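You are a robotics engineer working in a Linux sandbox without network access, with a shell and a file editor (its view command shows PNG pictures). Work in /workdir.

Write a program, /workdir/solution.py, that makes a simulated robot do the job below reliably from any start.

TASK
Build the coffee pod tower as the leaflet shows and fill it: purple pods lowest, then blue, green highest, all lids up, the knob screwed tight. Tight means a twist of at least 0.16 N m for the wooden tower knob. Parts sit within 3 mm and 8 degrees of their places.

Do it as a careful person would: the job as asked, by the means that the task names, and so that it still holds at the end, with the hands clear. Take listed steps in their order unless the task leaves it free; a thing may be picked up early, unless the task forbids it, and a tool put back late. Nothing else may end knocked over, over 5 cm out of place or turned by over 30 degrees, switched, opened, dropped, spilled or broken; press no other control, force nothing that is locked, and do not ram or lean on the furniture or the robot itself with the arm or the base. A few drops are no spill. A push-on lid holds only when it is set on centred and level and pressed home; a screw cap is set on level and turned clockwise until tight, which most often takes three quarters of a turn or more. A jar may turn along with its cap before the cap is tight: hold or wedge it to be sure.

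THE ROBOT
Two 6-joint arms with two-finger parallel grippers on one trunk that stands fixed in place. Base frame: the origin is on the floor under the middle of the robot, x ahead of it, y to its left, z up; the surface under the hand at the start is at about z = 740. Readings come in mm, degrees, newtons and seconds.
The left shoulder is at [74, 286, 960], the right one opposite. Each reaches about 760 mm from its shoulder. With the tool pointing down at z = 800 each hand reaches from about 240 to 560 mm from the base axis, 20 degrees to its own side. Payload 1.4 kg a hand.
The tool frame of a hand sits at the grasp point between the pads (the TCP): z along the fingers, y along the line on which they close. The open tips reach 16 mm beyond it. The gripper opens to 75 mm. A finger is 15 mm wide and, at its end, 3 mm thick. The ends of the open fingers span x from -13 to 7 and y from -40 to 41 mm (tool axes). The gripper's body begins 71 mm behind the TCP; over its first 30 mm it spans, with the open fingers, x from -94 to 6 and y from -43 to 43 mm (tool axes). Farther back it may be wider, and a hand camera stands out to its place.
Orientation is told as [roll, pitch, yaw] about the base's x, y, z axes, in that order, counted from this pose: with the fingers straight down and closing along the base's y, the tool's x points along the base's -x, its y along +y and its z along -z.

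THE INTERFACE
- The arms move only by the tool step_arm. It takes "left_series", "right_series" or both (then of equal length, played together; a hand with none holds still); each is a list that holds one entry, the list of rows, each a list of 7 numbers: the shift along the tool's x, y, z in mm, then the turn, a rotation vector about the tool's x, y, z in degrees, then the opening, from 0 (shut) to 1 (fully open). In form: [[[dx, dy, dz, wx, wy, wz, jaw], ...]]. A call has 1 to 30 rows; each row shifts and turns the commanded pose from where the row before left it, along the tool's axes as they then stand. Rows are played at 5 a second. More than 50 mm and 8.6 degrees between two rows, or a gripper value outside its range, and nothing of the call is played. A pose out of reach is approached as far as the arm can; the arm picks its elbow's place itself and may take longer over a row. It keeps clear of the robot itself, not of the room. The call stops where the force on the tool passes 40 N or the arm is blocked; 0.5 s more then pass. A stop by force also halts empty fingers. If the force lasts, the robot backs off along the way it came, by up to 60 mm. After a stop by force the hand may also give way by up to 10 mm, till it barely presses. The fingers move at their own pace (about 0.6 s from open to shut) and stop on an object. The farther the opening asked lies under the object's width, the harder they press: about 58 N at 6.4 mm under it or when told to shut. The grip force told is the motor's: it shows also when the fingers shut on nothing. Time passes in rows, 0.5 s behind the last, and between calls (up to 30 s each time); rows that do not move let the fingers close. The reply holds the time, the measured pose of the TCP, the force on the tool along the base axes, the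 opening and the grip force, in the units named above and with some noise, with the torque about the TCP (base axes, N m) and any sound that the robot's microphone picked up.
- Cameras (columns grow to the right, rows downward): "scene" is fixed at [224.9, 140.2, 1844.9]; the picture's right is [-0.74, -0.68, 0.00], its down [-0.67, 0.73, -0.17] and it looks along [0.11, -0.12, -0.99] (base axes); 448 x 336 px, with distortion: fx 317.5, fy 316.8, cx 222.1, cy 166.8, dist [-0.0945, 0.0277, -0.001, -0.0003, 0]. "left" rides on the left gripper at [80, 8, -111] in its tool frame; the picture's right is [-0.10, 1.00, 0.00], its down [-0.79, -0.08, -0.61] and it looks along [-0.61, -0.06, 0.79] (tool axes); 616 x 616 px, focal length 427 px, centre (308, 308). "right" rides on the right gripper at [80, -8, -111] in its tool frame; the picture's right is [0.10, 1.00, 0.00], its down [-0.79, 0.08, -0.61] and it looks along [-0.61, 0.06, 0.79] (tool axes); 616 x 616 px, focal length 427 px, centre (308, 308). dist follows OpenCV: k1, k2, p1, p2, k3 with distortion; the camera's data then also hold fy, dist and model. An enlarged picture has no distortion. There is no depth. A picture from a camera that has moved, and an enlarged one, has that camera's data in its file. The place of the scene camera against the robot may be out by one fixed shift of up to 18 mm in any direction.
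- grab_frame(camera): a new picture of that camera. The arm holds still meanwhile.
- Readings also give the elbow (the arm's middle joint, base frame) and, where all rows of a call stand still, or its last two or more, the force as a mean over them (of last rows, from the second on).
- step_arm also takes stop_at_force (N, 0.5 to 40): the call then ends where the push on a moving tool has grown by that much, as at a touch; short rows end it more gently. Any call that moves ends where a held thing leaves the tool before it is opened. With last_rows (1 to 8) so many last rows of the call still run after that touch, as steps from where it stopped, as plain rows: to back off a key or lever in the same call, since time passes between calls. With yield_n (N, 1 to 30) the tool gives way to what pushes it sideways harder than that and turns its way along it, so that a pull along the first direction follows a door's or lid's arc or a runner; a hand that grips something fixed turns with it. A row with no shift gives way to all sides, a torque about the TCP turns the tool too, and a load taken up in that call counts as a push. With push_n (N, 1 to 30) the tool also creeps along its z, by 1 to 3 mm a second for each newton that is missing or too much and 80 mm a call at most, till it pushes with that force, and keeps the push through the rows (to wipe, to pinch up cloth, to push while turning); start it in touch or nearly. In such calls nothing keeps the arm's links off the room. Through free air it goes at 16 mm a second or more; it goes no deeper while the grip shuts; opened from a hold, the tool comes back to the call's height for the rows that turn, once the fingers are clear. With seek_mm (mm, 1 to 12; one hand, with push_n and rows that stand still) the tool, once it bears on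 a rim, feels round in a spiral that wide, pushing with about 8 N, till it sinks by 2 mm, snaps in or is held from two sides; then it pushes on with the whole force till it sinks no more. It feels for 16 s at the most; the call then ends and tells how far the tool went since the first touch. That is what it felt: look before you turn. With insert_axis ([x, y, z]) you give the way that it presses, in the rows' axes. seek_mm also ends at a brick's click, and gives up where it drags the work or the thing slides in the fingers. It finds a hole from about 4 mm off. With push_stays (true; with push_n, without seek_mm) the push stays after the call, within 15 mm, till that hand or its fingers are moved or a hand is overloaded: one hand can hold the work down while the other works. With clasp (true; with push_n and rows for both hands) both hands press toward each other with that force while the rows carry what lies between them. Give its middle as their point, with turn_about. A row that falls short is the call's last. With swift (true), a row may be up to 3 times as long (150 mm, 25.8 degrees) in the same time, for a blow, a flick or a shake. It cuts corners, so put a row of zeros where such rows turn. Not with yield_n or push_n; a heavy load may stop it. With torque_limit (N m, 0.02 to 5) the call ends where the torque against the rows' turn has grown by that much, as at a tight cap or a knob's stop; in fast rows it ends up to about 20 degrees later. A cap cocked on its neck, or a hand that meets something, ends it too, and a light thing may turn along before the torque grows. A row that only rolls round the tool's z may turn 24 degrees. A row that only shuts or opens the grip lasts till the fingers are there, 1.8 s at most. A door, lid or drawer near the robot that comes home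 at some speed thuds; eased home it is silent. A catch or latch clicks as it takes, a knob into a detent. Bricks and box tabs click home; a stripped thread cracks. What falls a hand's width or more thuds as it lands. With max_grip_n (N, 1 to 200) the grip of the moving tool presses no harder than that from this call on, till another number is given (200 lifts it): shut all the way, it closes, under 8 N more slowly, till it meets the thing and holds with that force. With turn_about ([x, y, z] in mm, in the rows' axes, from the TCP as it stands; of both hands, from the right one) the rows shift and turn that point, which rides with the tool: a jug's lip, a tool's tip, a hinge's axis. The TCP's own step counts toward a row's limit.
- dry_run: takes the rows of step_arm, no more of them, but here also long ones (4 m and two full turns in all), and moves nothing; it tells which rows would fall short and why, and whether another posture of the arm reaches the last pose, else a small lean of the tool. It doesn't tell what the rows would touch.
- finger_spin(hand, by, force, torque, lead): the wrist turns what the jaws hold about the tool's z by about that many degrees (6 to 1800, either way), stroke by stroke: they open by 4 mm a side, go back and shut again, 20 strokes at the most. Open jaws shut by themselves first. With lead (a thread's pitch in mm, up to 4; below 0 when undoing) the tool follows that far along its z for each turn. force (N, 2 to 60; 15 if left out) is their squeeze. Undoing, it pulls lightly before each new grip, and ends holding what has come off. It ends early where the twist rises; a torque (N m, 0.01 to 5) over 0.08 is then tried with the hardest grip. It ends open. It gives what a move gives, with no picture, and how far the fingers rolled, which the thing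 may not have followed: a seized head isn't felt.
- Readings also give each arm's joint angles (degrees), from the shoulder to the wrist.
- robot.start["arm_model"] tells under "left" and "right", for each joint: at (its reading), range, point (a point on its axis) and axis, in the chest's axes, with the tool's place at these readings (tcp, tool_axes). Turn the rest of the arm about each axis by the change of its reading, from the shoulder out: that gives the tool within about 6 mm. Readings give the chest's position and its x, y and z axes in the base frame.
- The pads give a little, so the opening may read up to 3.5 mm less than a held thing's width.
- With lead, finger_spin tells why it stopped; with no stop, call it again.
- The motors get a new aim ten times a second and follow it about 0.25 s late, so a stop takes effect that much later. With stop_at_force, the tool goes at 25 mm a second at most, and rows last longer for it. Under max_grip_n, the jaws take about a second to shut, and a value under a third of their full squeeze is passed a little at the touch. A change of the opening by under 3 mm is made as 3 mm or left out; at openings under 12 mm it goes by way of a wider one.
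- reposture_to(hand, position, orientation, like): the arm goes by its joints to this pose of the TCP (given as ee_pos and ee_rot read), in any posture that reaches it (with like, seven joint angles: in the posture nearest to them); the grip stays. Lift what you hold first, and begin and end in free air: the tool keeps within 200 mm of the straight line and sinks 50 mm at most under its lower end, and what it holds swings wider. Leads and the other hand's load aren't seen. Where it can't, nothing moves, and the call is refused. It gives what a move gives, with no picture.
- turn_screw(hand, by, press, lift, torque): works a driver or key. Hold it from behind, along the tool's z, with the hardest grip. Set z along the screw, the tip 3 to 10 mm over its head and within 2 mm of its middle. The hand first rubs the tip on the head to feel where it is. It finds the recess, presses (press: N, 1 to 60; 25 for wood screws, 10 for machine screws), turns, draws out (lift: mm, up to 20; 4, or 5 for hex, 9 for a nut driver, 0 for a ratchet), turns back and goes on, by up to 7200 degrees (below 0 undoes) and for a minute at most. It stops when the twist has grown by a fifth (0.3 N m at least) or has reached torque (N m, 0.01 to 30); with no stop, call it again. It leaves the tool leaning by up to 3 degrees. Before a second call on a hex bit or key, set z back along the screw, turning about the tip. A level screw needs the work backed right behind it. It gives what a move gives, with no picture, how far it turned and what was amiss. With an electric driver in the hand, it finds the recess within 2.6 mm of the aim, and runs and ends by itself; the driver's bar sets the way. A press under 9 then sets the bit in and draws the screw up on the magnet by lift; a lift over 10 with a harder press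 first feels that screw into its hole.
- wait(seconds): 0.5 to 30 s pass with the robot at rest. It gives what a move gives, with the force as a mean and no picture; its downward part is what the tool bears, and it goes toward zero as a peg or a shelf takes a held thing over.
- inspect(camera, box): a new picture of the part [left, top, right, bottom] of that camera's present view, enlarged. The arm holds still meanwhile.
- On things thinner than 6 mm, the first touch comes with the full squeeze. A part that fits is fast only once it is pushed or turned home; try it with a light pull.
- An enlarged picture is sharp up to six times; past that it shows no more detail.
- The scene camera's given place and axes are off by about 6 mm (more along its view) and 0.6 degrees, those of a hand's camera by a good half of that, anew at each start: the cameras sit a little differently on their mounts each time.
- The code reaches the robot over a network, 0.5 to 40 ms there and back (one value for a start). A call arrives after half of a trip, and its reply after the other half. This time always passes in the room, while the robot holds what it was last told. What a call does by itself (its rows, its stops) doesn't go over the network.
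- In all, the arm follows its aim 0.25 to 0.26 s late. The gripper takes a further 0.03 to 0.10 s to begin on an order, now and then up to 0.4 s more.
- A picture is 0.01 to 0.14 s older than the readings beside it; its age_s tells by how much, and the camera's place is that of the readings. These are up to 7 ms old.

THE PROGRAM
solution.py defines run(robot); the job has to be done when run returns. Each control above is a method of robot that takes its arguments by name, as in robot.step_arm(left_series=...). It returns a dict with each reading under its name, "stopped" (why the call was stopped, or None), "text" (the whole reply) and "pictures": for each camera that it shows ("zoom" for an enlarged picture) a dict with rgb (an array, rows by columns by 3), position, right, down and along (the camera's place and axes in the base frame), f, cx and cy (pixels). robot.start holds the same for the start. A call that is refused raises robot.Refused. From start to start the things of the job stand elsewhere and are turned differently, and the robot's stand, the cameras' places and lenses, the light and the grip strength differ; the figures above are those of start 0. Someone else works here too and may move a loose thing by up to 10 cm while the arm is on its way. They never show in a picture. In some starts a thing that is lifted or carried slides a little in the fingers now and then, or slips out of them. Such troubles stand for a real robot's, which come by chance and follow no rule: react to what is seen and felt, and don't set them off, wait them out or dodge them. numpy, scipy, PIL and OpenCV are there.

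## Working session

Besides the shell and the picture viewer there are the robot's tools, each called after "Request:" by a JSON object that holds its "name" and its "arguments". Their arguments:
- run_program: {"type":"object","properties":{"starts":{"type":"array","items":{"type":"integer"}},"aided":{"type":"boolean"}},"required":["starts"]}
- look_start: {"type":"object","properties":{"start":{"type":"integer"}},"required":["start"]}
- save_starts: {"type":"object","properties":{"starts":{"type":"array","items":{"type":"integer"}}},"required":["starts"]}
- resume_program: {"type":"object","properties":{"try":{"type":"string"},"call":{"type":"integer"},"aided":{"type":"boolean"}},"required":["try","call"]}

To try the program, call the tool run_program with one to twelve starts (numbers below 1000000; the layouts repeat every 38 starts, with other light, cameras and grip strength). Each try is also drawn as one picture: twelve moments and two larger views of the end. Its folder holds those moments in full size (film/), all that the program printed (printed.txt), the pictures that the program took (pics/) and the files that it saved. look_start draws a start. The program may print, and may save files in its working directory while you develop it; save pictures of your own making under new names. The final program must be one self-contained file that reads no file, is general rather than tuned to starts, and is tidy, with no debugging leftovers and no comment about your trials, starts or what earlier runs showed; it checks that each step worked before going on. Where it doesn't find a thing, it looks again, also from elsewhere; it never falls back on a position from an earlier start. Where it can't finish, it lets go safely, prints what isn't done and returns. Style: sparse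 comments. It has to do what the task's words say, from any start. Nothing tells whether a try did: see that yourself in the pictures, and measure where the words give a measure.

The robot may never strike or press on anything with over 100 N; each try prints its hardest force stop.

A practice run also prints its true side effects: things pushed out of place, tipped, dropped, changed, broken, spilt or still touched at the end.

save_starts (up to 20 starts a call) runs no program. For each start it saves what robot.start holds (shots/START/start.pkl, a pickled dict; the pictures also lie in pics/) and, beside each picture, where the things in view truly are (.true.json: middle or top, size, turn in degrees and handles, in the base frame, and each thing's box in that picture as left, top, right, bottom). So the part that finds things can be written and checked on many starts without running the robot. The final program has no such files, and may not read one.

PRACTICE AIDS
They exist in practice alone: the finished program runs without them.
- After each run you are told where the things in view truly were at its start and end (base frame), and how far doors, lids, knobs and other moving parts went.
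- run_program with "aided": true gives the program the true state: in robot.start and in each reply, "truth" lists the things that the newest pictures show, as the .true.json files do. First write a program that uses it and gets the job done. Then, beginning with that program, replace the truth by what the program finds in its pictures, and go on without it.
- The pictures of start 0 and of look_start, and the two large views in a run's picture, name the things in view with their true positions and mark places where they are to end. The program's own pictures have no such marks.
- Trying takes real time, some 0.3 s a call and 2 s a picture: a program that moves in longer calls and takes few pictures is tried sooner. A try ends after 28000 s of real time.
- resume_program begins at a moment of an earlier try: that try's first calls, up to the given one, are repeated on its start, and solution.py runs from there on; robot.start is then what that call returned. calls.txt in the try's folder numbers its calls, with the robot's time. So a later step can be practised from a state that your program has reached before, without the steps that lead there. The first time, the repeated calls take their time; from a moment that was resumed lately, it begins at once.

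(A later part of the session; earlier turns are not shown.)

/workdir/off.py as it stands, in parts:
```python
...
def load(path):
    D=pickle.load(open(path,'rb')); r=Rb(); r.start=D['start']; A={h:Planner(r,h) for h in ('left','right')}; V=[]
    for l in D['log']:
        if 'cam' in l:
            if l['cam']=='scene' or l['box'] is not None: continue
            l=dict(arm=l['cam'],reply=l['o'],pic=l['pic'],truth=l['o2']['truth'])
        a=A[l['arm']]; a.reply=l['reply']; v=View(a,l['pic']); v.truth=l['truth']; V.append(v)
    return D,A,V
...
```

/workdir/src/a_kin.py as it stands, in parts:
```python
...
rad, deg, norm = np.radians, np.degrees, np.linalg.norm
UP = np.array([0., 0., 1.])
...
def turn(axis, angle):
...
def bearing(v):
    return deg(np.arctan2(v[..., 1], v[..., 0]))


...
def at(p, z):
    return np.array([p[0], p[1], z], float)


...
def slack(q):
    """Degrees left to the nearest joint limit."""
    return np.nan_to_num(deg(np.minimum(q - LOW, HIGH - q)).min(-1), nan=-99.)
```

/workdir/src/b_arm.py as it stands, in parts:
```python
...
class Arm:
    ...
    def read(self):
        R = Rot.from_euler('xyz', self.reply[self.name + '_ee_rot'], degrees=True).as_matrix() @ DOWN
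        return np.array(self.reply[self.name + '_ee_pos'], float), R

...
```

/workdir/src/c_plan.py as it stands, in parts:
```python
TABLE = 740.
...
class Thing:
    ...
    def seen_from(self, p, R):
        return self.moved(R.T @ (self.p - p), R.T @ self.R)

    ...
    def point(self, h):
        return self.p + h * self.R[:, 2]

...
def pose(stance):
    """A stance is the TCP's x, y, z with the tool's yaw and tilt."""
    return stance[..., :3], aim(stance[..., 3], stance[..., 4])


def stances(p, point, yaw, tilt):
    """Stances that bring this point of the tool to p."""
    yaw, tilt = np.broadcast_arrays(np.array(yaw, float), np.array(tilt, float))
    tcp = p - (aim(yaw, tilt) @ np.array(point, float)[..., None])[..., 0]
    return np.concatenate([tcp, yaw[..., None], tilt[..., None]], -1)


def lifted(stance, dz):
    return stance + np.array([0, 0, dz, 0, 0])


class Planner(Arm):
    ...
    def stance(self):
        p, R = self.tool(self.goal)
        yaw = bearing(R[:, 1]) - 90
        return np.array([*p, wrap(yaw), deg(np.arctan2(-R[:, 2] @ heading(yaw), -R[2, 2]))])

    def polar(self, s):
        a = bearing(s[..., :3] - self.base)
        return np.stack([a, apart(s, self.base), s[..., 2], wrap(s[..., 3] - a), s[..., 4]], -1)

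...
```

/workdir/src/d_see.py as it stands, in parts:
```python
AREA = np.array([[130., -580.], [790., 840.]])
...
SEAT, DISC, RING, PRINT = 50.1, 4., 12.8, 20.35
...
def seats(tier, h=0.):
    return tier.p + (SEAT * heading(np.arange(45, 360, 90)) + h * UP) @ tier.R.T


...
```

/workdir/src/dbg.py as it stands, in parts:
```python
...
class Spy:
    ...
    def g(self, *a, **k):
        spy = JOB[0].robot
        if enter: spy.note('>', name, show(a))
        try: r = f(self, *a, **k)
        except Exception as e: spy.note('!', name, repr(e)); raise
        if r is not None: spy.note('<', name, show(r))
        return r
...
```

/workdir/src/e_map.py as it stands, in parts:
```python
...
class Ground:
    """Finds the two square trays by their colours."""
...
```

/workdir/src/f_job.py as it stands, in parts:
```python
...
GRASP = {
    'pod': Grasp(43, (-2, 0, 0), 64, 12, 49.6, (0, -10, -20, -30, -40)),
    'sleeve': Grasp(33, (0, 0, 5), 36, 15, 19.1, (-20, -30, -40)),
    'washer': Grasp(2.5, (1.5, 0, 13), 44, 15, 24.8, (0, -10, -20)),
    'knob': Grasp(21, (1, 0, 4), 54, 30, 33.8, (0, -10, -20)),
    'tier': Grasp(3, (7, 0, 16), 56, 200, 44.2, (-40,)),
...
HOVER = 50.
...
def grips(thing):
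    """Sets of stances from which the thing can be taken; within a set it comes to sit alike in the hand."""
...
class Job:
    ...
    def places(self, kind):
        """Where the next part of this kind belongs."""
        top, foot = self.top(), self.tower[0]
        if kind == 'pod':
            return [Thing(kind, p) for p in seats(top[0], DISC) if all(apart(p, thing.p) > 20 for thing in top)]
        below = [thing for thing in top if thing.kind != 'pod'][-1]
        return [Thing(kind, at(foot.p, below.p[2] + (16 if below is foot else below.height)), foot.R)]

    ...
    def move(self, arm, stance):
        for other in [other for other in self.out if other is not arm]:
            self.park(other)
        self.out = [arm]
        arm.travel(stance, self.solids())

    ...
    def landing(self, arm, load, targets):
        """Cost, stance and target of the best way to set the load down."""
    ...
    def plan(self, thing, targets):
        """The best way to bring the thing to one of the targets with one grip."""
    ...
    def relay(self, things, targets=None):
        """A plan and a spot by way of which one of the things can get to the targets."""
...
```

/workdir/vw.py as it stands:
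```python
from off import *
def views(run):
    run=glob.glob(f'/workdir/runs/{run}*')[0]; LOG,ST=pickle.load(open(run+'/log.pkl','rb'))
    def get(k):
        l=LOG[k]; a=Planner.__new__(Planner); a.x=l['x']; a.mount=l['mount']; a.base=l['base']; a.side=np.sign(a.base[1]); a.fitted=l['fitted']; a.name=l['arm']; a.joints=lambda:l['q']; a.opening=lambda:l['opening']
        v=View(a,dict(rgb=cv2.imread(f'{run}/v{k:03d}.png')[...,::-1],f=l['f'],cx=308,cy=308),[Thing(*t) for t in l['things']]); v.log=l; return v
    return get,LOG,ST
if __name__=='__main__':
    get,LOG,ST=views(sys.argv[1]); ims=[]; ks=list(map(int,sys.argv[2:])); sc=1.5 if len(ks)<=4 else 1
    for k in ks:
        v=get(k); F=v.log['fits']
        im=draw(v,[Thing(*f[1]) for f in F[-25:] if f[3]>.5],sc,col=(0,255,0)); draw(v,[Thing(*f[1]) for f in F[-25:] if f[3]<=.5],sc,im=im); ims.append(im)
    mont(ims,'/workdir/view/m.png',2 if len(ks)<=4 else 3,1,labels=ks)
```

```bash
cd /workdir && cat >> vw.py <<'E'
def job(run,k):
    """An offline Job at a saved state; arms move in thought only."""
    import re
    d=glob.glob(f'/workdir/runs/{run}*')[0]; st=pickle.load(open(d+'/log.pkl','rb'))[1][k]; J=Job.__new__(Job); J.arms=[]
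    for dd in st['arms']:
        a=Planner.__new__(Planner); a.__dict__.update(dd); a.load=None; a.reply={a.name+'_opening':75*a.jaw}; J.arms.append(a)
    J.left,J.right=J.arms; J.loose,J.tower,J.lost=[Thing(*t) for t in st['loose']],[Thing(*t) for t in st['tower']],[]
    J.site,Planner.rear,J.rng=st['site'],st['rear'],np.random.default_rng(0); J.ground=g=Ground.__new__(Ground); g.__dict__.update(st['ground']); J.out=[a for a in J.arms if a.name in st['out']]
    n=np.int32((AREA[1]-AREA[0])/4)[::-1]; g.points=at(AREA[0],TABLE+2)+4*np.stack([*np.indices(n)[::-1],np.zeros(n)],-1)
    for a,l in zip(J.arms,st['loads']): a.load=l and Thing(*l)
    return J
E
python - <<'E'
s=open('/workdir/vw.py').read()
i=s.index("if __name__"); j=s.index("def job(")
open('/workdir/vw.py','w').write(s[:i]+s[j:]+s[i:j])
E
cat > t15.py <<'E'
from vw import *
def play(self,path,rest=0,**k):
    s=slack(np.array(path)); print(self.name,'slack',s.round(1)); 
    if s.min()<0: print(deg(path[s.argmin()]))
    self.goal=path[-1]
Arm.play=play
J=job('028_start3',8)
for a in J.arms: print(a.name,deg(a.goal),a.stance(),a.polar(a.stance()),a.reach(a.stance()))
t=[t for t in J.loose if str(t)=='purple pod']; plan,spot=J.relay(t,J.places('pod')); J.move(plan.arm,lifted(grips(plan.thing)[plan.hold][plan.index],HOVER))
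J=job('028_start3',29)
for a in J.arms: print(a.name,deg(a.goal),a.stance(),a.polar(a.stance()),a.reach(a.stance()))
arm,knob=J.left,J.tower[-1]
twists = np.linspace(60, -60, 31)
arcs = [stances(knob.point(23), (1, 0, 0), bearing(knob.p - arm.base) + twists, tilt) for tilt in (-10, -15, -20, -25)]
reach = arm.reach(lifted(np.array(arcs), 12)); print(reach.round()); print(arm.reach(lifted(np.array(arcs), 32)).round())
E
OMP_NUM_THREADS=1 python t15.py
```

```text
left [65.3  -6.08 12.97 -8.08 -1.39  1.23] [ 144.62  481.36 1010.01   65.     -0.  ] [  65.    200.   1010.01    0.     -0.  ] 6.080594344271028
right [ 51.19  66.3  -56.77 -10.35   8.4   99.5 ] [404.28  96.37 836.75 149.83  -7.24] [ 49.02 524.87 836.75 100.8   -7.24] -6.068678654367046
right slack [ 8.9 10.8 11.2 10.6 10.6  8.4  5.8  2.8 -0.4 -0.4  1.7  3.9  6.3  8.9 11.6 14.5 17.5 20.7 23.9 27.2 30.5 33.8 36.9 38.1 38.1 37.9 37.9]
[ 51.88  26.5  -24.25  -1.58   8.22  98.81]
left [-35.43  26.37 -24.53 -22.11  -4.16  -2.84] [ 403.69   50.57 1006.6   -40.13  -19.17] [ -35.99  424.65 1006.6    -4.14  -19.17] 20.074748199391085
right [-65.64  -5.49  12.54  -7.11  -0.33   1.43] [ 144.63 -481.17 1010.01  -65.     -0.01] [ -65.    200.01 1010.01   -0.     -0.01] 5.113782985977206
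[[ 4.  5.  6.  6.  7.  7.  7.  8.  8.  8.  9.  9.  9.  9.  9.  9.  9.  9.  9.  9.  9.  8.  8.  8.  7.  7.  6.  6.  6.  5.  4.]
 [ 9. 10. 11. 12. 13. 14. 15. 15. 16. 17. 17. 17. 18. 18. 18. 18. 18. 18. 18. 17. 17. 17. 16. 15. 15. 14. 13. 12. 11. 10.  9.]
 [13. 15. 16. 18. 19. 20. 21. 23. 24. 24. 25. 26. 26. 26. 27. 27. 27. 26. 26. 26. 25. 24. 24. 23. 22. 20. 19. 18. 16. 15. 13.]
 [17. 19. 21. 23. 25. 27. 28. 29. 31. 32. 33. 33. 34. 34. 35. 35. 35. 34. 34. 33. 33. 32. 31. 30. 28. 27. 25. 23. 21. 19. 17.]]
[[-2. -1. -1. -0.  0.  1.  1.  2.  2.  2.  2.  3.  3.  3.  3.  3.  3.  3.  3.  3.  2.  2.  2.  2.  1.  1.  0. -0. -1. -1. -2.]
 [ 3.  4.  5.  6.  7.  8.  9. 10. 11. 11. 12. 12. 12. 13. 13. 13. 13. 13. 12. 12. 12. 11. 11. 10.  9.  8.  7.  6.  5.  4.  3.]
 [ 8.  9. 11. 12. 14. 15. 16. 18. 18. 19. 20. 21. 21. 21. 22. 22. 22. 21. 21. 21. 20. 19. 19. 18. 16. 15. 14. 12. 11.  9.  7.]
 [12. 14. 16. 18. 20. 22. 23. 25. 26. 27. 28. 29. 29. 30. 30. 30. 30. 30. 29. 29. 28. 27. 26. 25. 23. 22. 20. 18. 16. 14. 12.]]
```

```bash
cd /workdir && cat > t16.py <<'E'
from vw import *
J=job('028_start4',7); J.loose=[]
for a in J.arms: a.shunned=[]; a.x=Arm.PRIOR.copy()
Planner.rear=800
def held(kind,tilt):
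    t=Thing(kind,[400,0,744]); g=GRASP[kind]; return t.seen_from(*pose(stances(t.point(g.height),g.point,0.,tilt)))
def worst(site):
    out=[]
    for lev in (0,2):
        w=[]
        for ang in range(0,360,20):
            R=turn(2,rad(ang-45)); foot=Thing('foot',site,R); J.tower=[foot]
            for k in range(lev+1):
                tier=Thing('tier',site+(16+62*k)*UP,R); J.tower.append(tier); S=seats(tier,DISC)
                J.tower+=[Thing('pod',p) for p in (S if k<lev else S[1:])]
            tg=[Thing('pod',S[0])]
            w.append(min(J.landing(a,held('pod',t),tg)[0] for a in J.arms for t in GRASP['pod'].tilts))
        out.append(max(w))
    return out
for y in (40,120,200,250):
    print(y,[ (x,[round(float(c),1) for c in worst(np.array([x,y,740.]))]) for x in (310,330,350,380,410,440,470)],flush=True)
E
time OMP_NUM_THREADS=1 python t16.py
```

```text
40 [(310, [inf, 3.0]), (330, [6.7, 3.0]), (350, [6.8, 3.2]), (380, [7.0, 3.7]), (410, [4.9, 4.1]), (440, [5.9, 5.3]), (470, [inf, 5.9])]
120 [(310, [inf, 3.7]), (330, [7.0, 3.7]), (350, [7.3, 3.7]), (380, [7.3, 3.7]), (410, [4.8, 4.0]), (440, [5.0, 4.4]), (470, [5.3, 5.4])]
200 [(310, [inf, 4.5]), (330, [inf, 3.7]), (350, [inf, 3.7]), (380, [8.2, 3.7]), (410, [5.1, 3.9]), (440, [5.3, 4.1]), (470, [5.5, 4.9])]
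250 [(310, [inf, 4.8]), (330, [9.8, 4.2]), (350, [9.6, 4.1]), (380, [10.0, 3.9]), (410, [5.3, 3.8]), (440, [5.4, 3.9]), (470, [5.5, 4.4])]
real	3m30.660s
user	3m30.476s
sys	0m0.097s
```

```bash
cd /workdir && f=runs/028_start6/spy.txt; sed -n '/STATE 9 /,/STATE 11 /p' $f | grep -v "rows 1 " | cut -c1-250 | head -50;  sed -n '/STATE 16 /,/STATE 18 /p' $f | grep -v "rows 1 " | cut -c1-200 | grep -A28 "> confirm" | head -40; grep -h "left the tool" runs/0*/spy.txt | cut -c1-150
```

```text
## STATE 9 tower 6 call 485 t 622.9 cpu 119
## > add (sleeve)
## > search (sleeve)
## > take (plan(7.4 left <sleeve [588.2  30.2 743. ] lean 0.0 yaw -0.1> [-27.  590.1 779.8  -3.  -40. ]))
486 step_arm l rows 2 [0. 0. 0. 0. 0. 0.] jaw 0.48 {'max_grip_n': 200} t 624.4 F [-0.4, -0.6, -0.5] T 0.01 open 36.0 0.0 p [348.2 255.2 830.7] 
487 step_arm l rows 25 [-252.   -29.9  214.3  -18.7    0.1  -23.5] jaw 0.48  t 630.5 F [-1.0, 1.2, 0.3] T -0.03 open 36.0 0.0 p [584.9  33.2 831.6] 
489 grab_frame l rows 0  jaw 0.00 {'camera': 'left'}
## view 64 [-27.  590.1 829.9  -3.  -40. ]
##    follow <sleeve [585.7  26.4 740.1] lean 0.1 yaw -0.1> moved [-2.5 -3.8 -2.9] seen 0.98 share 0.79
## > sink ([582.8  28.  776.9], R)
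491 step_arm l rows 3 [12.8 -1.7 15.2 -0.2 -0.1 -0.2] jaw 0.48  t 633.3 F [-2.9, 1.5, 1.0] T -0.01 open 36.0 0.1 p [583.7  28.  810.4] 
492 step_arm l rows 2 [ 9.2 -0.7  9.7 -0.1  0.  -0. ] jaw 0.48  t 634.3 F [-4.8, 1.9, 1.7] T -0.1 open 36.0 0.1 p [582.7  27.8 796.8] 
## < sink -2.19
498 step_arm l rows 2 [0. 0. 0. 0. 0. 0.] jaw 0.00 {'max_grip_n': 15} t 640.1 F [-1.2, 1.0, 0.0] T -0.02 open 19.2 15.9 p [582.   28.2 774.2] 
499 step_arm l rows 2 [0. 0. 0. 0. 0. 0.] jaw 0.00 {'max_grip_n': 15} t 641.0 F [-0.4, 1.8, 1.5] T 0.0 open 19.2 15.4 p [582.   28.2 774.3] 
500 step_arm l rows 4 [-35.4   2.1 -40.1   0.    0.    0. ] jaw 0.00  t 642.4 F [-4.3, 2.8, -1.1] T 0.03 open 19.2 15.7 p [578.8  30.4 816.2] 
## > put (left, (<sleeve [375.5 207.  778. ] lean 0.0 yaw 73.9>), True)
## > exact (left, [ 371.8  208.7 1018.2  -20.   -39.6], <sleeve [375.5 207.  778. ] lean 0.0 yaw 73.9>, True)
## > sight (left, [ 371.8  208.7 1018.2  -20.   -39.6], <sleeve [375.5 207.  778. ] lean 0.0 yaw 73.9>)
501 step_arm l rows 17 [  90.1  142.8 -322.5   -6.8    1.6   -6.8] jaw 0.00  t 644.9 F [-1.4, 0.5, -0.5] T -0.02 open 0.0 41.4 p [418.7 113.8 922.7] ['stopped in row 8 (left hand): the held thing left the tool; the commanded pose is now the measured 
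## ! sight Trouble('stopped in row 8 (left hand): the held thing left the tool; the commanded pose is now the measured one')
## ! exact Trouble('stopped in row 8 (left hand): the held thing left the tool; the commanded pose is now the measured one')
## ! put Trouble('stopped in row 8 (left hand): the held thing left the tool; the commanded pose is now the measured one')
## ! add Trouble('stopped in row 8 (left hand): the held thing left the tool; the commanded pose is now the measured one')
## STATE 10 tower 6 call 501 t 644.9 cpu 121
## > add (sleeve)
502 step_arm l rows 2 [0. 0. 0. 0. 0. 0.] jaw 0.53  t 646.2 F [0.8, -0.5, 0.5] T -0.02 open 40.1 0.1 p [418.6 113.5 922.6] 
## > search (sleeve)
503 step_arm l rows 7 [21.7 -6.1 13.9  6.  39.9 12. ] jaw 0.53  t 648.2 F [-1.7, 1.9, -0.9] T -0.02 open 40.1 0.1 p [404.7 117.5 904.9] 
505 grab_frame l rows 0  jaw 0.00 {'camera': 'left'}
## view 65 [-27.8 390.3 904.  -14.6  -0. ]
506 step_arm l rows 15 [-83.5  10.4  48.6  -0.2  -0.1 -63.9] jaw 0.53  t 653.1 F [-2.3, 1.0, -0.6] T 0.03 open 40.1 0.0 p [494.1 102.6 858.9] 
508 grab_frame l rows 0  jaw 0.00 {'camera': 'left'}
## view 66 [-24.1 476.8 857.   45.6   0. ]
509 step_arm l rows 21 [109.9   7.2 -39.9  -7.2  10.4  87.5] jaw 0.53  t 659.0 F [2.0, -1.7, 1.2] T 0.03 open 40.1 0.1 p [385.5 158.6 902.8] 
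511 grab_frame l rows 0  jaw 0.00 {'camera': 'left'}
## view 67 [-23.5 355.  904.4 -42.8  10. ]
512 step_arm l rows 5 [-85.3 -45.3  -9.5  -0.2 -10.5   0.8] jaw 0.53  t 661.7 F [-0.2, 0.6, -1.1] T -0.05 open 40.1 0.1 p [374.   65.7 904.7] 
514 grab_frame l rows 0  jaw 0.00 {'camera': 'left'}
## view 68 [-36.9 393.1 904.  -30.3  -0. ]
## > relay ((<sleeve [ 524.1 -172.9  743. ] lean 0.2 yaw -0.0>, <sleeve [ 576.  -167.9  743. ] lean 0.1 yaw 0.1>), (<sleeve [375.5 207.  778. ] lean 0.0 yaw 73.9>))
## < relay (plan(4.5 right <sleeve [ 524.1 -172.9  743. ] lean 0.2 yaw -0.0> [ 15.3 479.6 780.7   4.7 -20. ]), <sleeve [334.  44. 744.] lean 0.0 yaw -0.0>)
## > take (plan(4.5 right <sleeve [ 524.1 -172.9  743. ] lean 0.2 yaw -0.0> [ 15.3 479.6 780.7   4.7 -20. ]))
515 step_arm r rows 2 [0. 0. 0. 0. 0. 0.] jaw 0.48 {'max_grip_n': 200} t 665.2 F [-0.5, 0.6, 0.7] T -0.01 open 36.5 0.1 p [ 143.5 -480.4 1008.6] 
516 step_arm l rows 21 [ 272.2  380.6 -103.7   -3.3    2.3 -132.2] jaw 0.53  t 670.0 F [0.6, 0.5, -0.2] T -0.02 open 40.1 0.0 p [ 145.   481.8 1008.6] 
517 step_arm r rows 20 [-267.6  454.7  217.5  -10.7  -20.3  -83.9] jaw 0.48  t 674.6 F [-1.3, -0.7, 0.5] T -0.02 open 36.5 0.0 p [ 522.8 -176.8  830.3] 
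521 grab_frame l rows 0  jaw 0.00 {'camera': 'right'}
## view 69 [ 15.3 479.6 830.7   4.7 -20. ]
##    follow <sleeve [ 523.6 -170.8  743. ] lean 0.3 yaw -0.0> moved [-0.5  2.  -0. ] seen 1.00 share 0.86
## > sink ([ 521.9 -171.6  780.6], R)
## > confirm (right, <blue pod [399.2 161.4 822. ] lean 0.0 yaw 0.0>)
848 grab_frame l rows 0  jaw 0.00 {'camera': 'right'}
## view 93 [ 54.2 575.4 893.2  35.8 -40.1]
## < align [0.1 1.6 0.4]
##    follow <blue pod [398.5 167.4 821.9] lean 0.3 yaw -0.0> moved [-0.8  4.4 -0.5] seen 0.90 share 0.91
## ! confirm Trouble('the blue pod sits wrongly')
## ! add Trouble('the blue pod sits wrongly')
## STATE 17 tower 11 call 848 t 1001.8 cpu 139
## > add (blue pod)
## > search (blue pod)
## > take (plan(7.1 left <blue pod [398.4 165.8 821.5] lean 0.3 yaw -0.0> [-21.4 362.7 864.2 -38.6 -10. ]))
849 step_arm l rows 2 [0. 0. 0. 0. 0. 0.] jaw 0.85 {'max_grip_n': 200} t 1003.3 F [0.4, -0.5, -0.7] T -0.01 open 63.6 0.0 p [ 144.7  480.9 1008.8] 
850 step_arm r rows 30 [ 364.9 -343.7 -232.3   18.4   39.9  152.5] jaw 0.85  t 1010.0 F [-1.2, 0.5, -0.4] T 0.03 open 63.6 0.1 p [ 145.7 -480.5 1007.5] 
851 step_arm l rows 20 [-280.1 -357.6  117.1   12.9  -13.1  124. ] jaw 0.85  t 1014.8 F [0.3, -0.3, 0.2] T 0.0 open 63.6 0.2 p [398.5 168.  915.1] 
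853 grab_frame l rows 0  jaw 0.00 {'camera': 'left'}
## view 94 [-21.4 362.7 914.2 -38.6 -10. ]
##    follow <blue pod [400.1 164.5 821.8] lean 0.3 yaw 0.0> moved [ 1.7 -1.3  0.3] seen 0.40 share 0.87
## > sink ([399.4 166.3 864.4], R)
855 step_arm l rows 3 [ 3.5 -0.8 19.   0.  -0.1  0.1] jaw 0.85  t 1017.5 F [2.0, -0.5, 0.4] T 0.01 open 63.6 0.1 p [399.8 166.8 896.4] 
856 step_arm l rows 2 [ 2.2 -0.7 12.5  0.1 -0.   0.1] jaw 0.85  t 1018.5 F [-0.1, 0.6, 0.9] T 0.01 open 63.6 0.0 p [399.7 166.8 883.3] 
## < sink -0.55
862 step_arm l rows 2 [0. 0. 0. 0. 0. 0.] jaw 0.00 {'max_grip_n': 12} t 1024.0 F [-0.1, 0.4, 0.3] T -0.01 open 49.7 13.4 p [397.9 166.  861.5] 
863 step_arm l rows 2 [0. 0. 0. 0. 0. 0.] jaw 0.00 {'max_grip_n': 12} t 1024.9 F [0.2, 0.4, -0.2] T -0.01 open 49.7 14.1 p [397.9 166.  861.5] 
864 step_arm l rows 4 [ -9.7   1.5 -51.3   0.    0.   -0. ] jaw 0.00  t 1026.2 F [-0.5, -0.1, -2.1] T 0.0 open 49.7 13.6 p [397.5 166.3 908.8] 
## > put (left, (<pod [399.2 161.4 822. ] lean 0.0 yaw 0.0>), True)
## > exact (left, [398.1 163.5 892.7 -60.  -10.3], <pod [399.2 161.4 822. ] lean 0.0 yaw 0.0>, True)
865 step_arm l rows 2 [ 2.2 -1.6 21.7 -0.3 -0.1 -0.3] jaw 0.00  t 1027.2 F [-0.2, 0.9, 0.1] T -0.01 open 49.7 13.6 p [399.6 164.  894.6] 
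868 grab_frame l rows 0  jaw 0.00 {'camera': 'left'}
## view 95 [-22.  364.8 892.8 -38.  -10.3]
--
## > confirm (left, <blue pod [399.2 161.4 822. ] lean 0.0 yaw 0.0>)
889 grab_frame l rows 0  jaw 0.00 {'camera': 'left'}
## view 96 [-22.1 365.4 891.9 -38.1 -10.4]
## < align [ 0.4  0.5 -1.1]
##    follow <blue pod [398.5 162.3 822. ] lean 0.4 yaw 0.0> moved [-1.1  0.3  1.1] seen 0.43 share 0.89
## STATE 18 tower 12 call 889 t 1043.8 cpu 140
799 step_arm r rows 4 [-26.2  -1.5 -43.9  -0.    0.1   0. ] jaw 0.00  t 987.1 F [2.8, 0.5, -0.7] T 0.0 open 10.5 0.1 p [ 342.3 -369.4  824.9] ['stoppe
## ! take Trouble('stopped in row 4 (right hand): the held thing left the tool; the commanded pose is now the measured one')
## ! add Trouble('stopped in row 4 (right hand): the held thing left the tool; the commanded pose is now the measured one')
501 step_arm l rows 17 [  90.1  142.8 -322.5   -6.8    1.6   -6.8] jaw 0.00  t 644.9 F [-1.4, 0.5, -0.5] T -0.02 open 0.0 41.4 p [418.7 113.8 922.7] [
## ! sight Trouble('stopped in row 8 (left hand): the held thing left the tool; the commanded pose is now the measured one')
## ! exact Trouble('stopped in row 8 (left hand): the held thing left the tool; the commanded pose is now the measured one')
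## ! put Trouble('stopped in row 8 (left hand): the held thing left the tool; the commanded pose is now the measured one')
## ! add Trouble('stopped in row 8 (left hand): the held thing left the tool; the commanded pose is now the measured one')
```

```bash
cd /workdir; wc -l src/*.py; cat src/a_kin.py src/b_arm.py
```

```text
    98 src/a_kin.py
   166 src/b_arm.py
   242 src/c_plan.py
     1 src/cal.py
   341 src/d_see.py
   102 src/dbg.py
    37 src/dev.py
    24 src/e1.py
    24 src/e10.py
    24 src/e2.py
    51 src/e3.py
    51 src/e3b.py
    24 src/e4.py
    14 src/e5.py
    37 src/e6.py
    33 src/e7.py
    34 src/e8.py
    45 src/e9.py
   221 src/e_map.py
   666 src/f_job.py
     4 src/state.py
  2239 total
from collections import Counter, namedtuple
from itertools import cycle

import cv2
import numpy as np
from scipy.optimize import least_squares
from scipy.sparse.csgraph import dijkstra
from scipy.spatial.transform import Rotation as Rot

rad, deg, norm = np.radians, np.degrees, np.linalg.norm
UP = np.array([0., 0., 1.])
DOWN = np.diag([-1., 1., -1.])
LOW, HIGH = rad([-140, -88, -60, -178, -88, -118]), rad([140, 118, 85, -2, 88, 118])
UPPER, FORE, BEND, LINK = 264., np.hypot(245, 60), np.arctan2(245, 60), 74.
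HAND = np.array([-44., 0., -166.3])


def turn(axis, angle):
    angle = np.asarray(angle, float)
    i, j = (axis + 1) % 3, (axis + 2) % 3
    R = np.zeros(angle.shape + (3, 3))
    R[..., axis, axis] = 1
    R[..., i, i] = R[..., j, j] = np.cos(angle)
    R[..., j, i] = np.sin(angle)
    R[..., i, j] = -np.sin(angle)
    return R


def spin(vector):
    return Rot.from_rotvec(vector, degrees=True).as_matrix()


def unspin(R):
    return Rot.from_matrix(R).as_rotvec(degrees=True)


def aim(yaw, tilt=0.):
    """Tool axes with a level closing line; a negative tilt points the fingers outward."""
    return turn(2, rad(yaw)) @ turn(1, rad(tilt)) @ DOWN


def heading(angle):
    angle = rad(angle)[..., None]
    return np.cos(angle) * [1, 0, 0] + np.sin(angle) * [0, 1, 0]


def bearing(v):
    return deg(np.arctan2(v[..., 1], v[..., 0]))


def wrap(angle, period=360.):
    return (angle + period / 2) % period - period / 2


def at(p, z):
    return np.array([p[0], p[1], z], float)


def apart(a, b):
    return norm(np.asarray(a)[..., :2] - np.asarray(b)[..., :2], axis=-1)


def forward(base, q):
    """Tool pose, the points of joints 2 to 5 and the wrist's axes."""
    a, b, c, d, e, g = np.moveaxis(q, -1, 0)
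    out = heading(deg(a))

    def lean(t):
        return np.sin(t)[..., None] * out + np.cos(t)[..., None] * UP

    shoulder = base + 20 * out
    elbow = shoulder + UPPER * lean(b)
    knuckle = elbow + FORE * lean(b + c + BEND)
    wrist = knuckle - LINK * lean(b + c + d)
    W = turn(2, a) @ turn(1, b + c + d) @ turn(0, e)
    R = W @ turn(2, g)
    return wrist + R @ HAND, R @ DOWN, np.stack([shoulder, elbow, knuckle, wrist], -2), W


def inverse(base, p, R):
    R = R @ DOWN
    w = p - R @ HAND - base
    a = np.arctan2(w[..., 1], w[..., 0])
    M = turn(2, -a) @ R
    s = np.arctan2(M[..., 0, 2], M[..., 2, 2])
    e = -np.arcsin(np.clip(M[..., 1, 2], -1, 1))
    g = np.arctan2(M[..., 1, 0], M[..., 1, 1])
    r = np.hypot(w[..., 0], w[..., 1]) - 20 + LINK * np.sin(s)
    z = w[..., 2] + LINK * np.cos(s)
    with np.errstate(invalid='ignore'):
        k = np.arccos((r * r + z * z - UPPER ** 2 - FORE ** 2) / (2 * UPPER * FORE))
    b = np.arctan2(r, z) - np.arctan2(FORE * np.sin(k), UPPER + FORE * np.cos(k))
    return np.stack([a, b, k - BEND, s - b - k + BEND, e, g], -1)


def slack(q):
    """Degrees left to the nearest joint limit."""
    return np.nan_to_num(deg(np.minimum(q - LOW, HIGH - q)).min(-1), nan=-99.)


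class Trouble(Exception):
    pass


class Arm:
    # Joint offsets, base shift, base tilt, camera shift, camera turn, sag of joints 2 to 5.
    PRIOR = np.array([0] * 6 + [3.5, 0, -2, 0, -1, 0] + [0] * 6 + [.16, -.18, 1.15, 1.4])
    SPREAD = np.array([1.5, 1.5, 1.5, 1.5, 4, 4, 4, 5, 4, .5, .8, .3, 3, 3, 3, .4, .4, .4, .1, .1, .25, .4])

    def __init__(self, robot, name):
        self.robot, self.name, self.reply = robot, name, robot.start
        points = robot.start['arm_model'][name]['point']
        self.base = np.array(robot.start['chest position']) + [points[0][0], points[0][1], points[1][2]]
        self.side = np.sign(self.base[1])
        self.x = self.PRIOR.copy()
        self.sent = self.read()
        self.goal = self.joints()
        picture, (p, R) = robot.start['pictures'][name], self.sent
        axes = np.array([picture[key] for key in ('right', 'down', 'along')]).T
        self.mount = R.T @ (picture['position'] - p), spin(unspin(R.T @ axes))
        self.jaw = 1.
        self.lag = np.zeros(6)
        self.load = None
        self.fitted = False

    def read(self):
        R = Rot.from_euler('xyz', self.reply[self.name + '_ee_rot'], degrees=True).as_matrix() @ DOWN
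        return np.array(self.reply[self.name + '_ee_pos'], float), R

    def joints(self):
        return inverse(self.base, *self.read())

    def opening(self):
        return self.reply[self.name + '_opening']

    def force(self):
        return np.array(self.reply[self.name + '_force'])

    def bend(self, q, x):
        """True minus read joint angles."""
        p, R, points, W = forward(self.base, q + rad(x[:6]))
        lever = (p + R @ [-35, 0, -120])[..., None, :] - points
        pitch = heading(deg(q[..., 0]) + 90)
        axes = np.stack([pitch, pitch, pitch, W[..., 0]], -2)
        moment = (np.cross(lever, -UP) * axes).sum(-1) / 100
        extra = np.zeros(q.shape)
        extra[..., 1:5] = moment * x[18:22]
        return rad(x[:6] + extra)

    def tool(self, q=None, x=None):
        """Where the tool truly is at the read joint angles q."""
        q = self.joints() if q is None else q
        x = self.x if x is None else x
        p, R = forward(self.base, q + self.bend(q, x))[:2]
        B = spin(x[9:12])
        return (p - self.base) @ B.T + self.base + x[6:9], B @ R

    def solve(self, p, R):
        B = spin(self.x[9:12])
        q = inverse(self.base, (p - self.base - self.x[6:9]) @ B + self.base, B.T @ R)
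        return q - self.bend(q - rad(self.x[:6]), self.x)

    def lens(self, x=None):
        """The camera's place and axes in the tool's frame."""
        x = self.x if x is None else x
        return self.mount[0] + x[12:15], spin(x[15:18]) @ self.mount[1]

    def eye(self, q=None, x=None):
        (p, R), (shift, axes) = self.tool(q, x), self.lens(x)
        return p + R @ shift, R @ axes

    def play(self, path, rest=0, **options):
        """Sends the arm through the joint angles in path."""
        rows, (p0, R0) = [], self.sent
        for q in path:
            if slack(q) < 0:
                raise Trouble('a pose is out of reach')
            p, R = forward(self.base, q + self.lag)[:2]
            shift, twist = p - p0, unspin(R0.T @ R)
            n = int(max(norm(shift) / 48, norm(twist) / 8.4)) + 1
            for k in range(n):
                rows.append([*((R0 @ spin(twist * k / n)).T @ shift / n).tolist(), *(twist / n).tolist(), self.jaw])
            p0, R0 = p, R
        rows += [[0.] * 6 + [self.jaw]] * rest
        for k in range(0, len(rows), 30):
            self.reply = self.robot.step_arm(**{self.name + '_series': [rows[k:k + 30]]}, **options)
            why = self.reply['stopped'] or ('out of reach' in self.reply['text'] and 'out of reach')
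            if why:
                self.anchor()
                raise Trouble(why)
        self.sent = p0, R0
        if len(path):
            self.goal = path[-1]

    def anchor(self):
        """Gives the arm its present pose outright, so that the commanded pose is known again."""
        self.sent, self.goal, self.lag = self.read(), self.joints(), np.zeros(6)
        if 'commanded pose is now the measured' in self.reply.get('text', ''):
            return
        told = {key: self.reply[f'{self.name}_{key}'] for key in ('ee_pos', 'ee_rot', 'joint angles')}
        self.reply = self.robot.reposture_to(hand=self.name, position=told['ee_pos'], orientation=told['ee_rot'], like=told['joint angles'])

    def go(self, p, R, step=25.):
        p0, R0 = self.tool(self.goal)
        twist = unspin(R0.T @ R)
        t = np.linspace(0, 1, int(max(norm(p - p0) / step, norm(twist) / (step / 4))) + 2)[1:, None]
        self.play(self.solve(p0 + t * (p - p0), R0 @ spin(t * twist)))

    def steer(self, p, R, gain=.55):
        """Works off part of what friction and weight leave between this pose and the readings."""
        self.lag = self.lag + gain * np.nan_to_num(self.solve(p, R) - self.joints())

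    def trim(self, within=.5, height=False, tries=6):
        p, R = self.tool(self.goal)
        for _ in range(tries):
            now, axes = self.tool()
            wanted = p if height else at(p, now[2])
            if norm(wanted - now) < within and norm(unspin(R.T @ axes)) < 1.3 * within:
                break
            self.steer(wanted, R)
            self.play([self.goal])

    def sink(self, p, R, longest=20., push=7.):
        """Lowers the tool down the vertical through p till it is there or held up; returns the height left."""
        z, now, pushed = self.tool(self.goal)[0][2], self.tool()[0], 0.
        while now[2] - p[2] > .8 and pushed < push:
            step = np.clip((now[2] - p[2]) / 2.5, 2.5, longest)
            self.steer(at(p, now[2]), R, .5 if pushed < 2 else .1)
            z -= step
            self.go(at(p, z), R, 8)
            before, now = now, self.tool()[0]
            pushed = max(pushed + .82 * step - (before - now)[2], 0)
        if pushed > 2:
            self.go(at(p, z + pushed), R)
        return now[2] - p[2]

    def slide(self, z, longest):
        """Lowers a threaded load, giving way to what pushes it sideways; returns the height left."""
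        (p, R), now, pushed = self.tool(self.goal), self.tool()[0], 0.
        while now[2] - z > .8 and pushed < 6:
            force = self.force()
            side = norm(force[:2])
            if side > 3.5 or force[2] > 4:
                step = 1.5
                p = p + at(force, 0) / max(2.8, side / 1.2)
            else:
                step = np.clip((now[2] - z) / 2.5, 2.5, longest if pushed < 2 else 2.5)
                self.steer(at(p, now[2]), R, .3)
            p = p - step * UP
            self.go(p, R, 8)
            before, now = now, self.tool()[0]
            pushed = max(pushed + .82 * step - (before - now)[2], 0)
        if pushed > 2:
            self.go(p + pushed * UP, R)
        return now[2] - z

    def grip(self, width, force=None):
        self.jaw = float(np.clip(width / 75., 0, 1))
        for _ in range(4):
            before = self.opening()
            self.play([], rest=2, **({} if force is None else {'max_grip_n': force}))
            if abs(self.opening() - before) < .4 or abs(self.opening() - width) < 2:
                break
        return self.opening()
```

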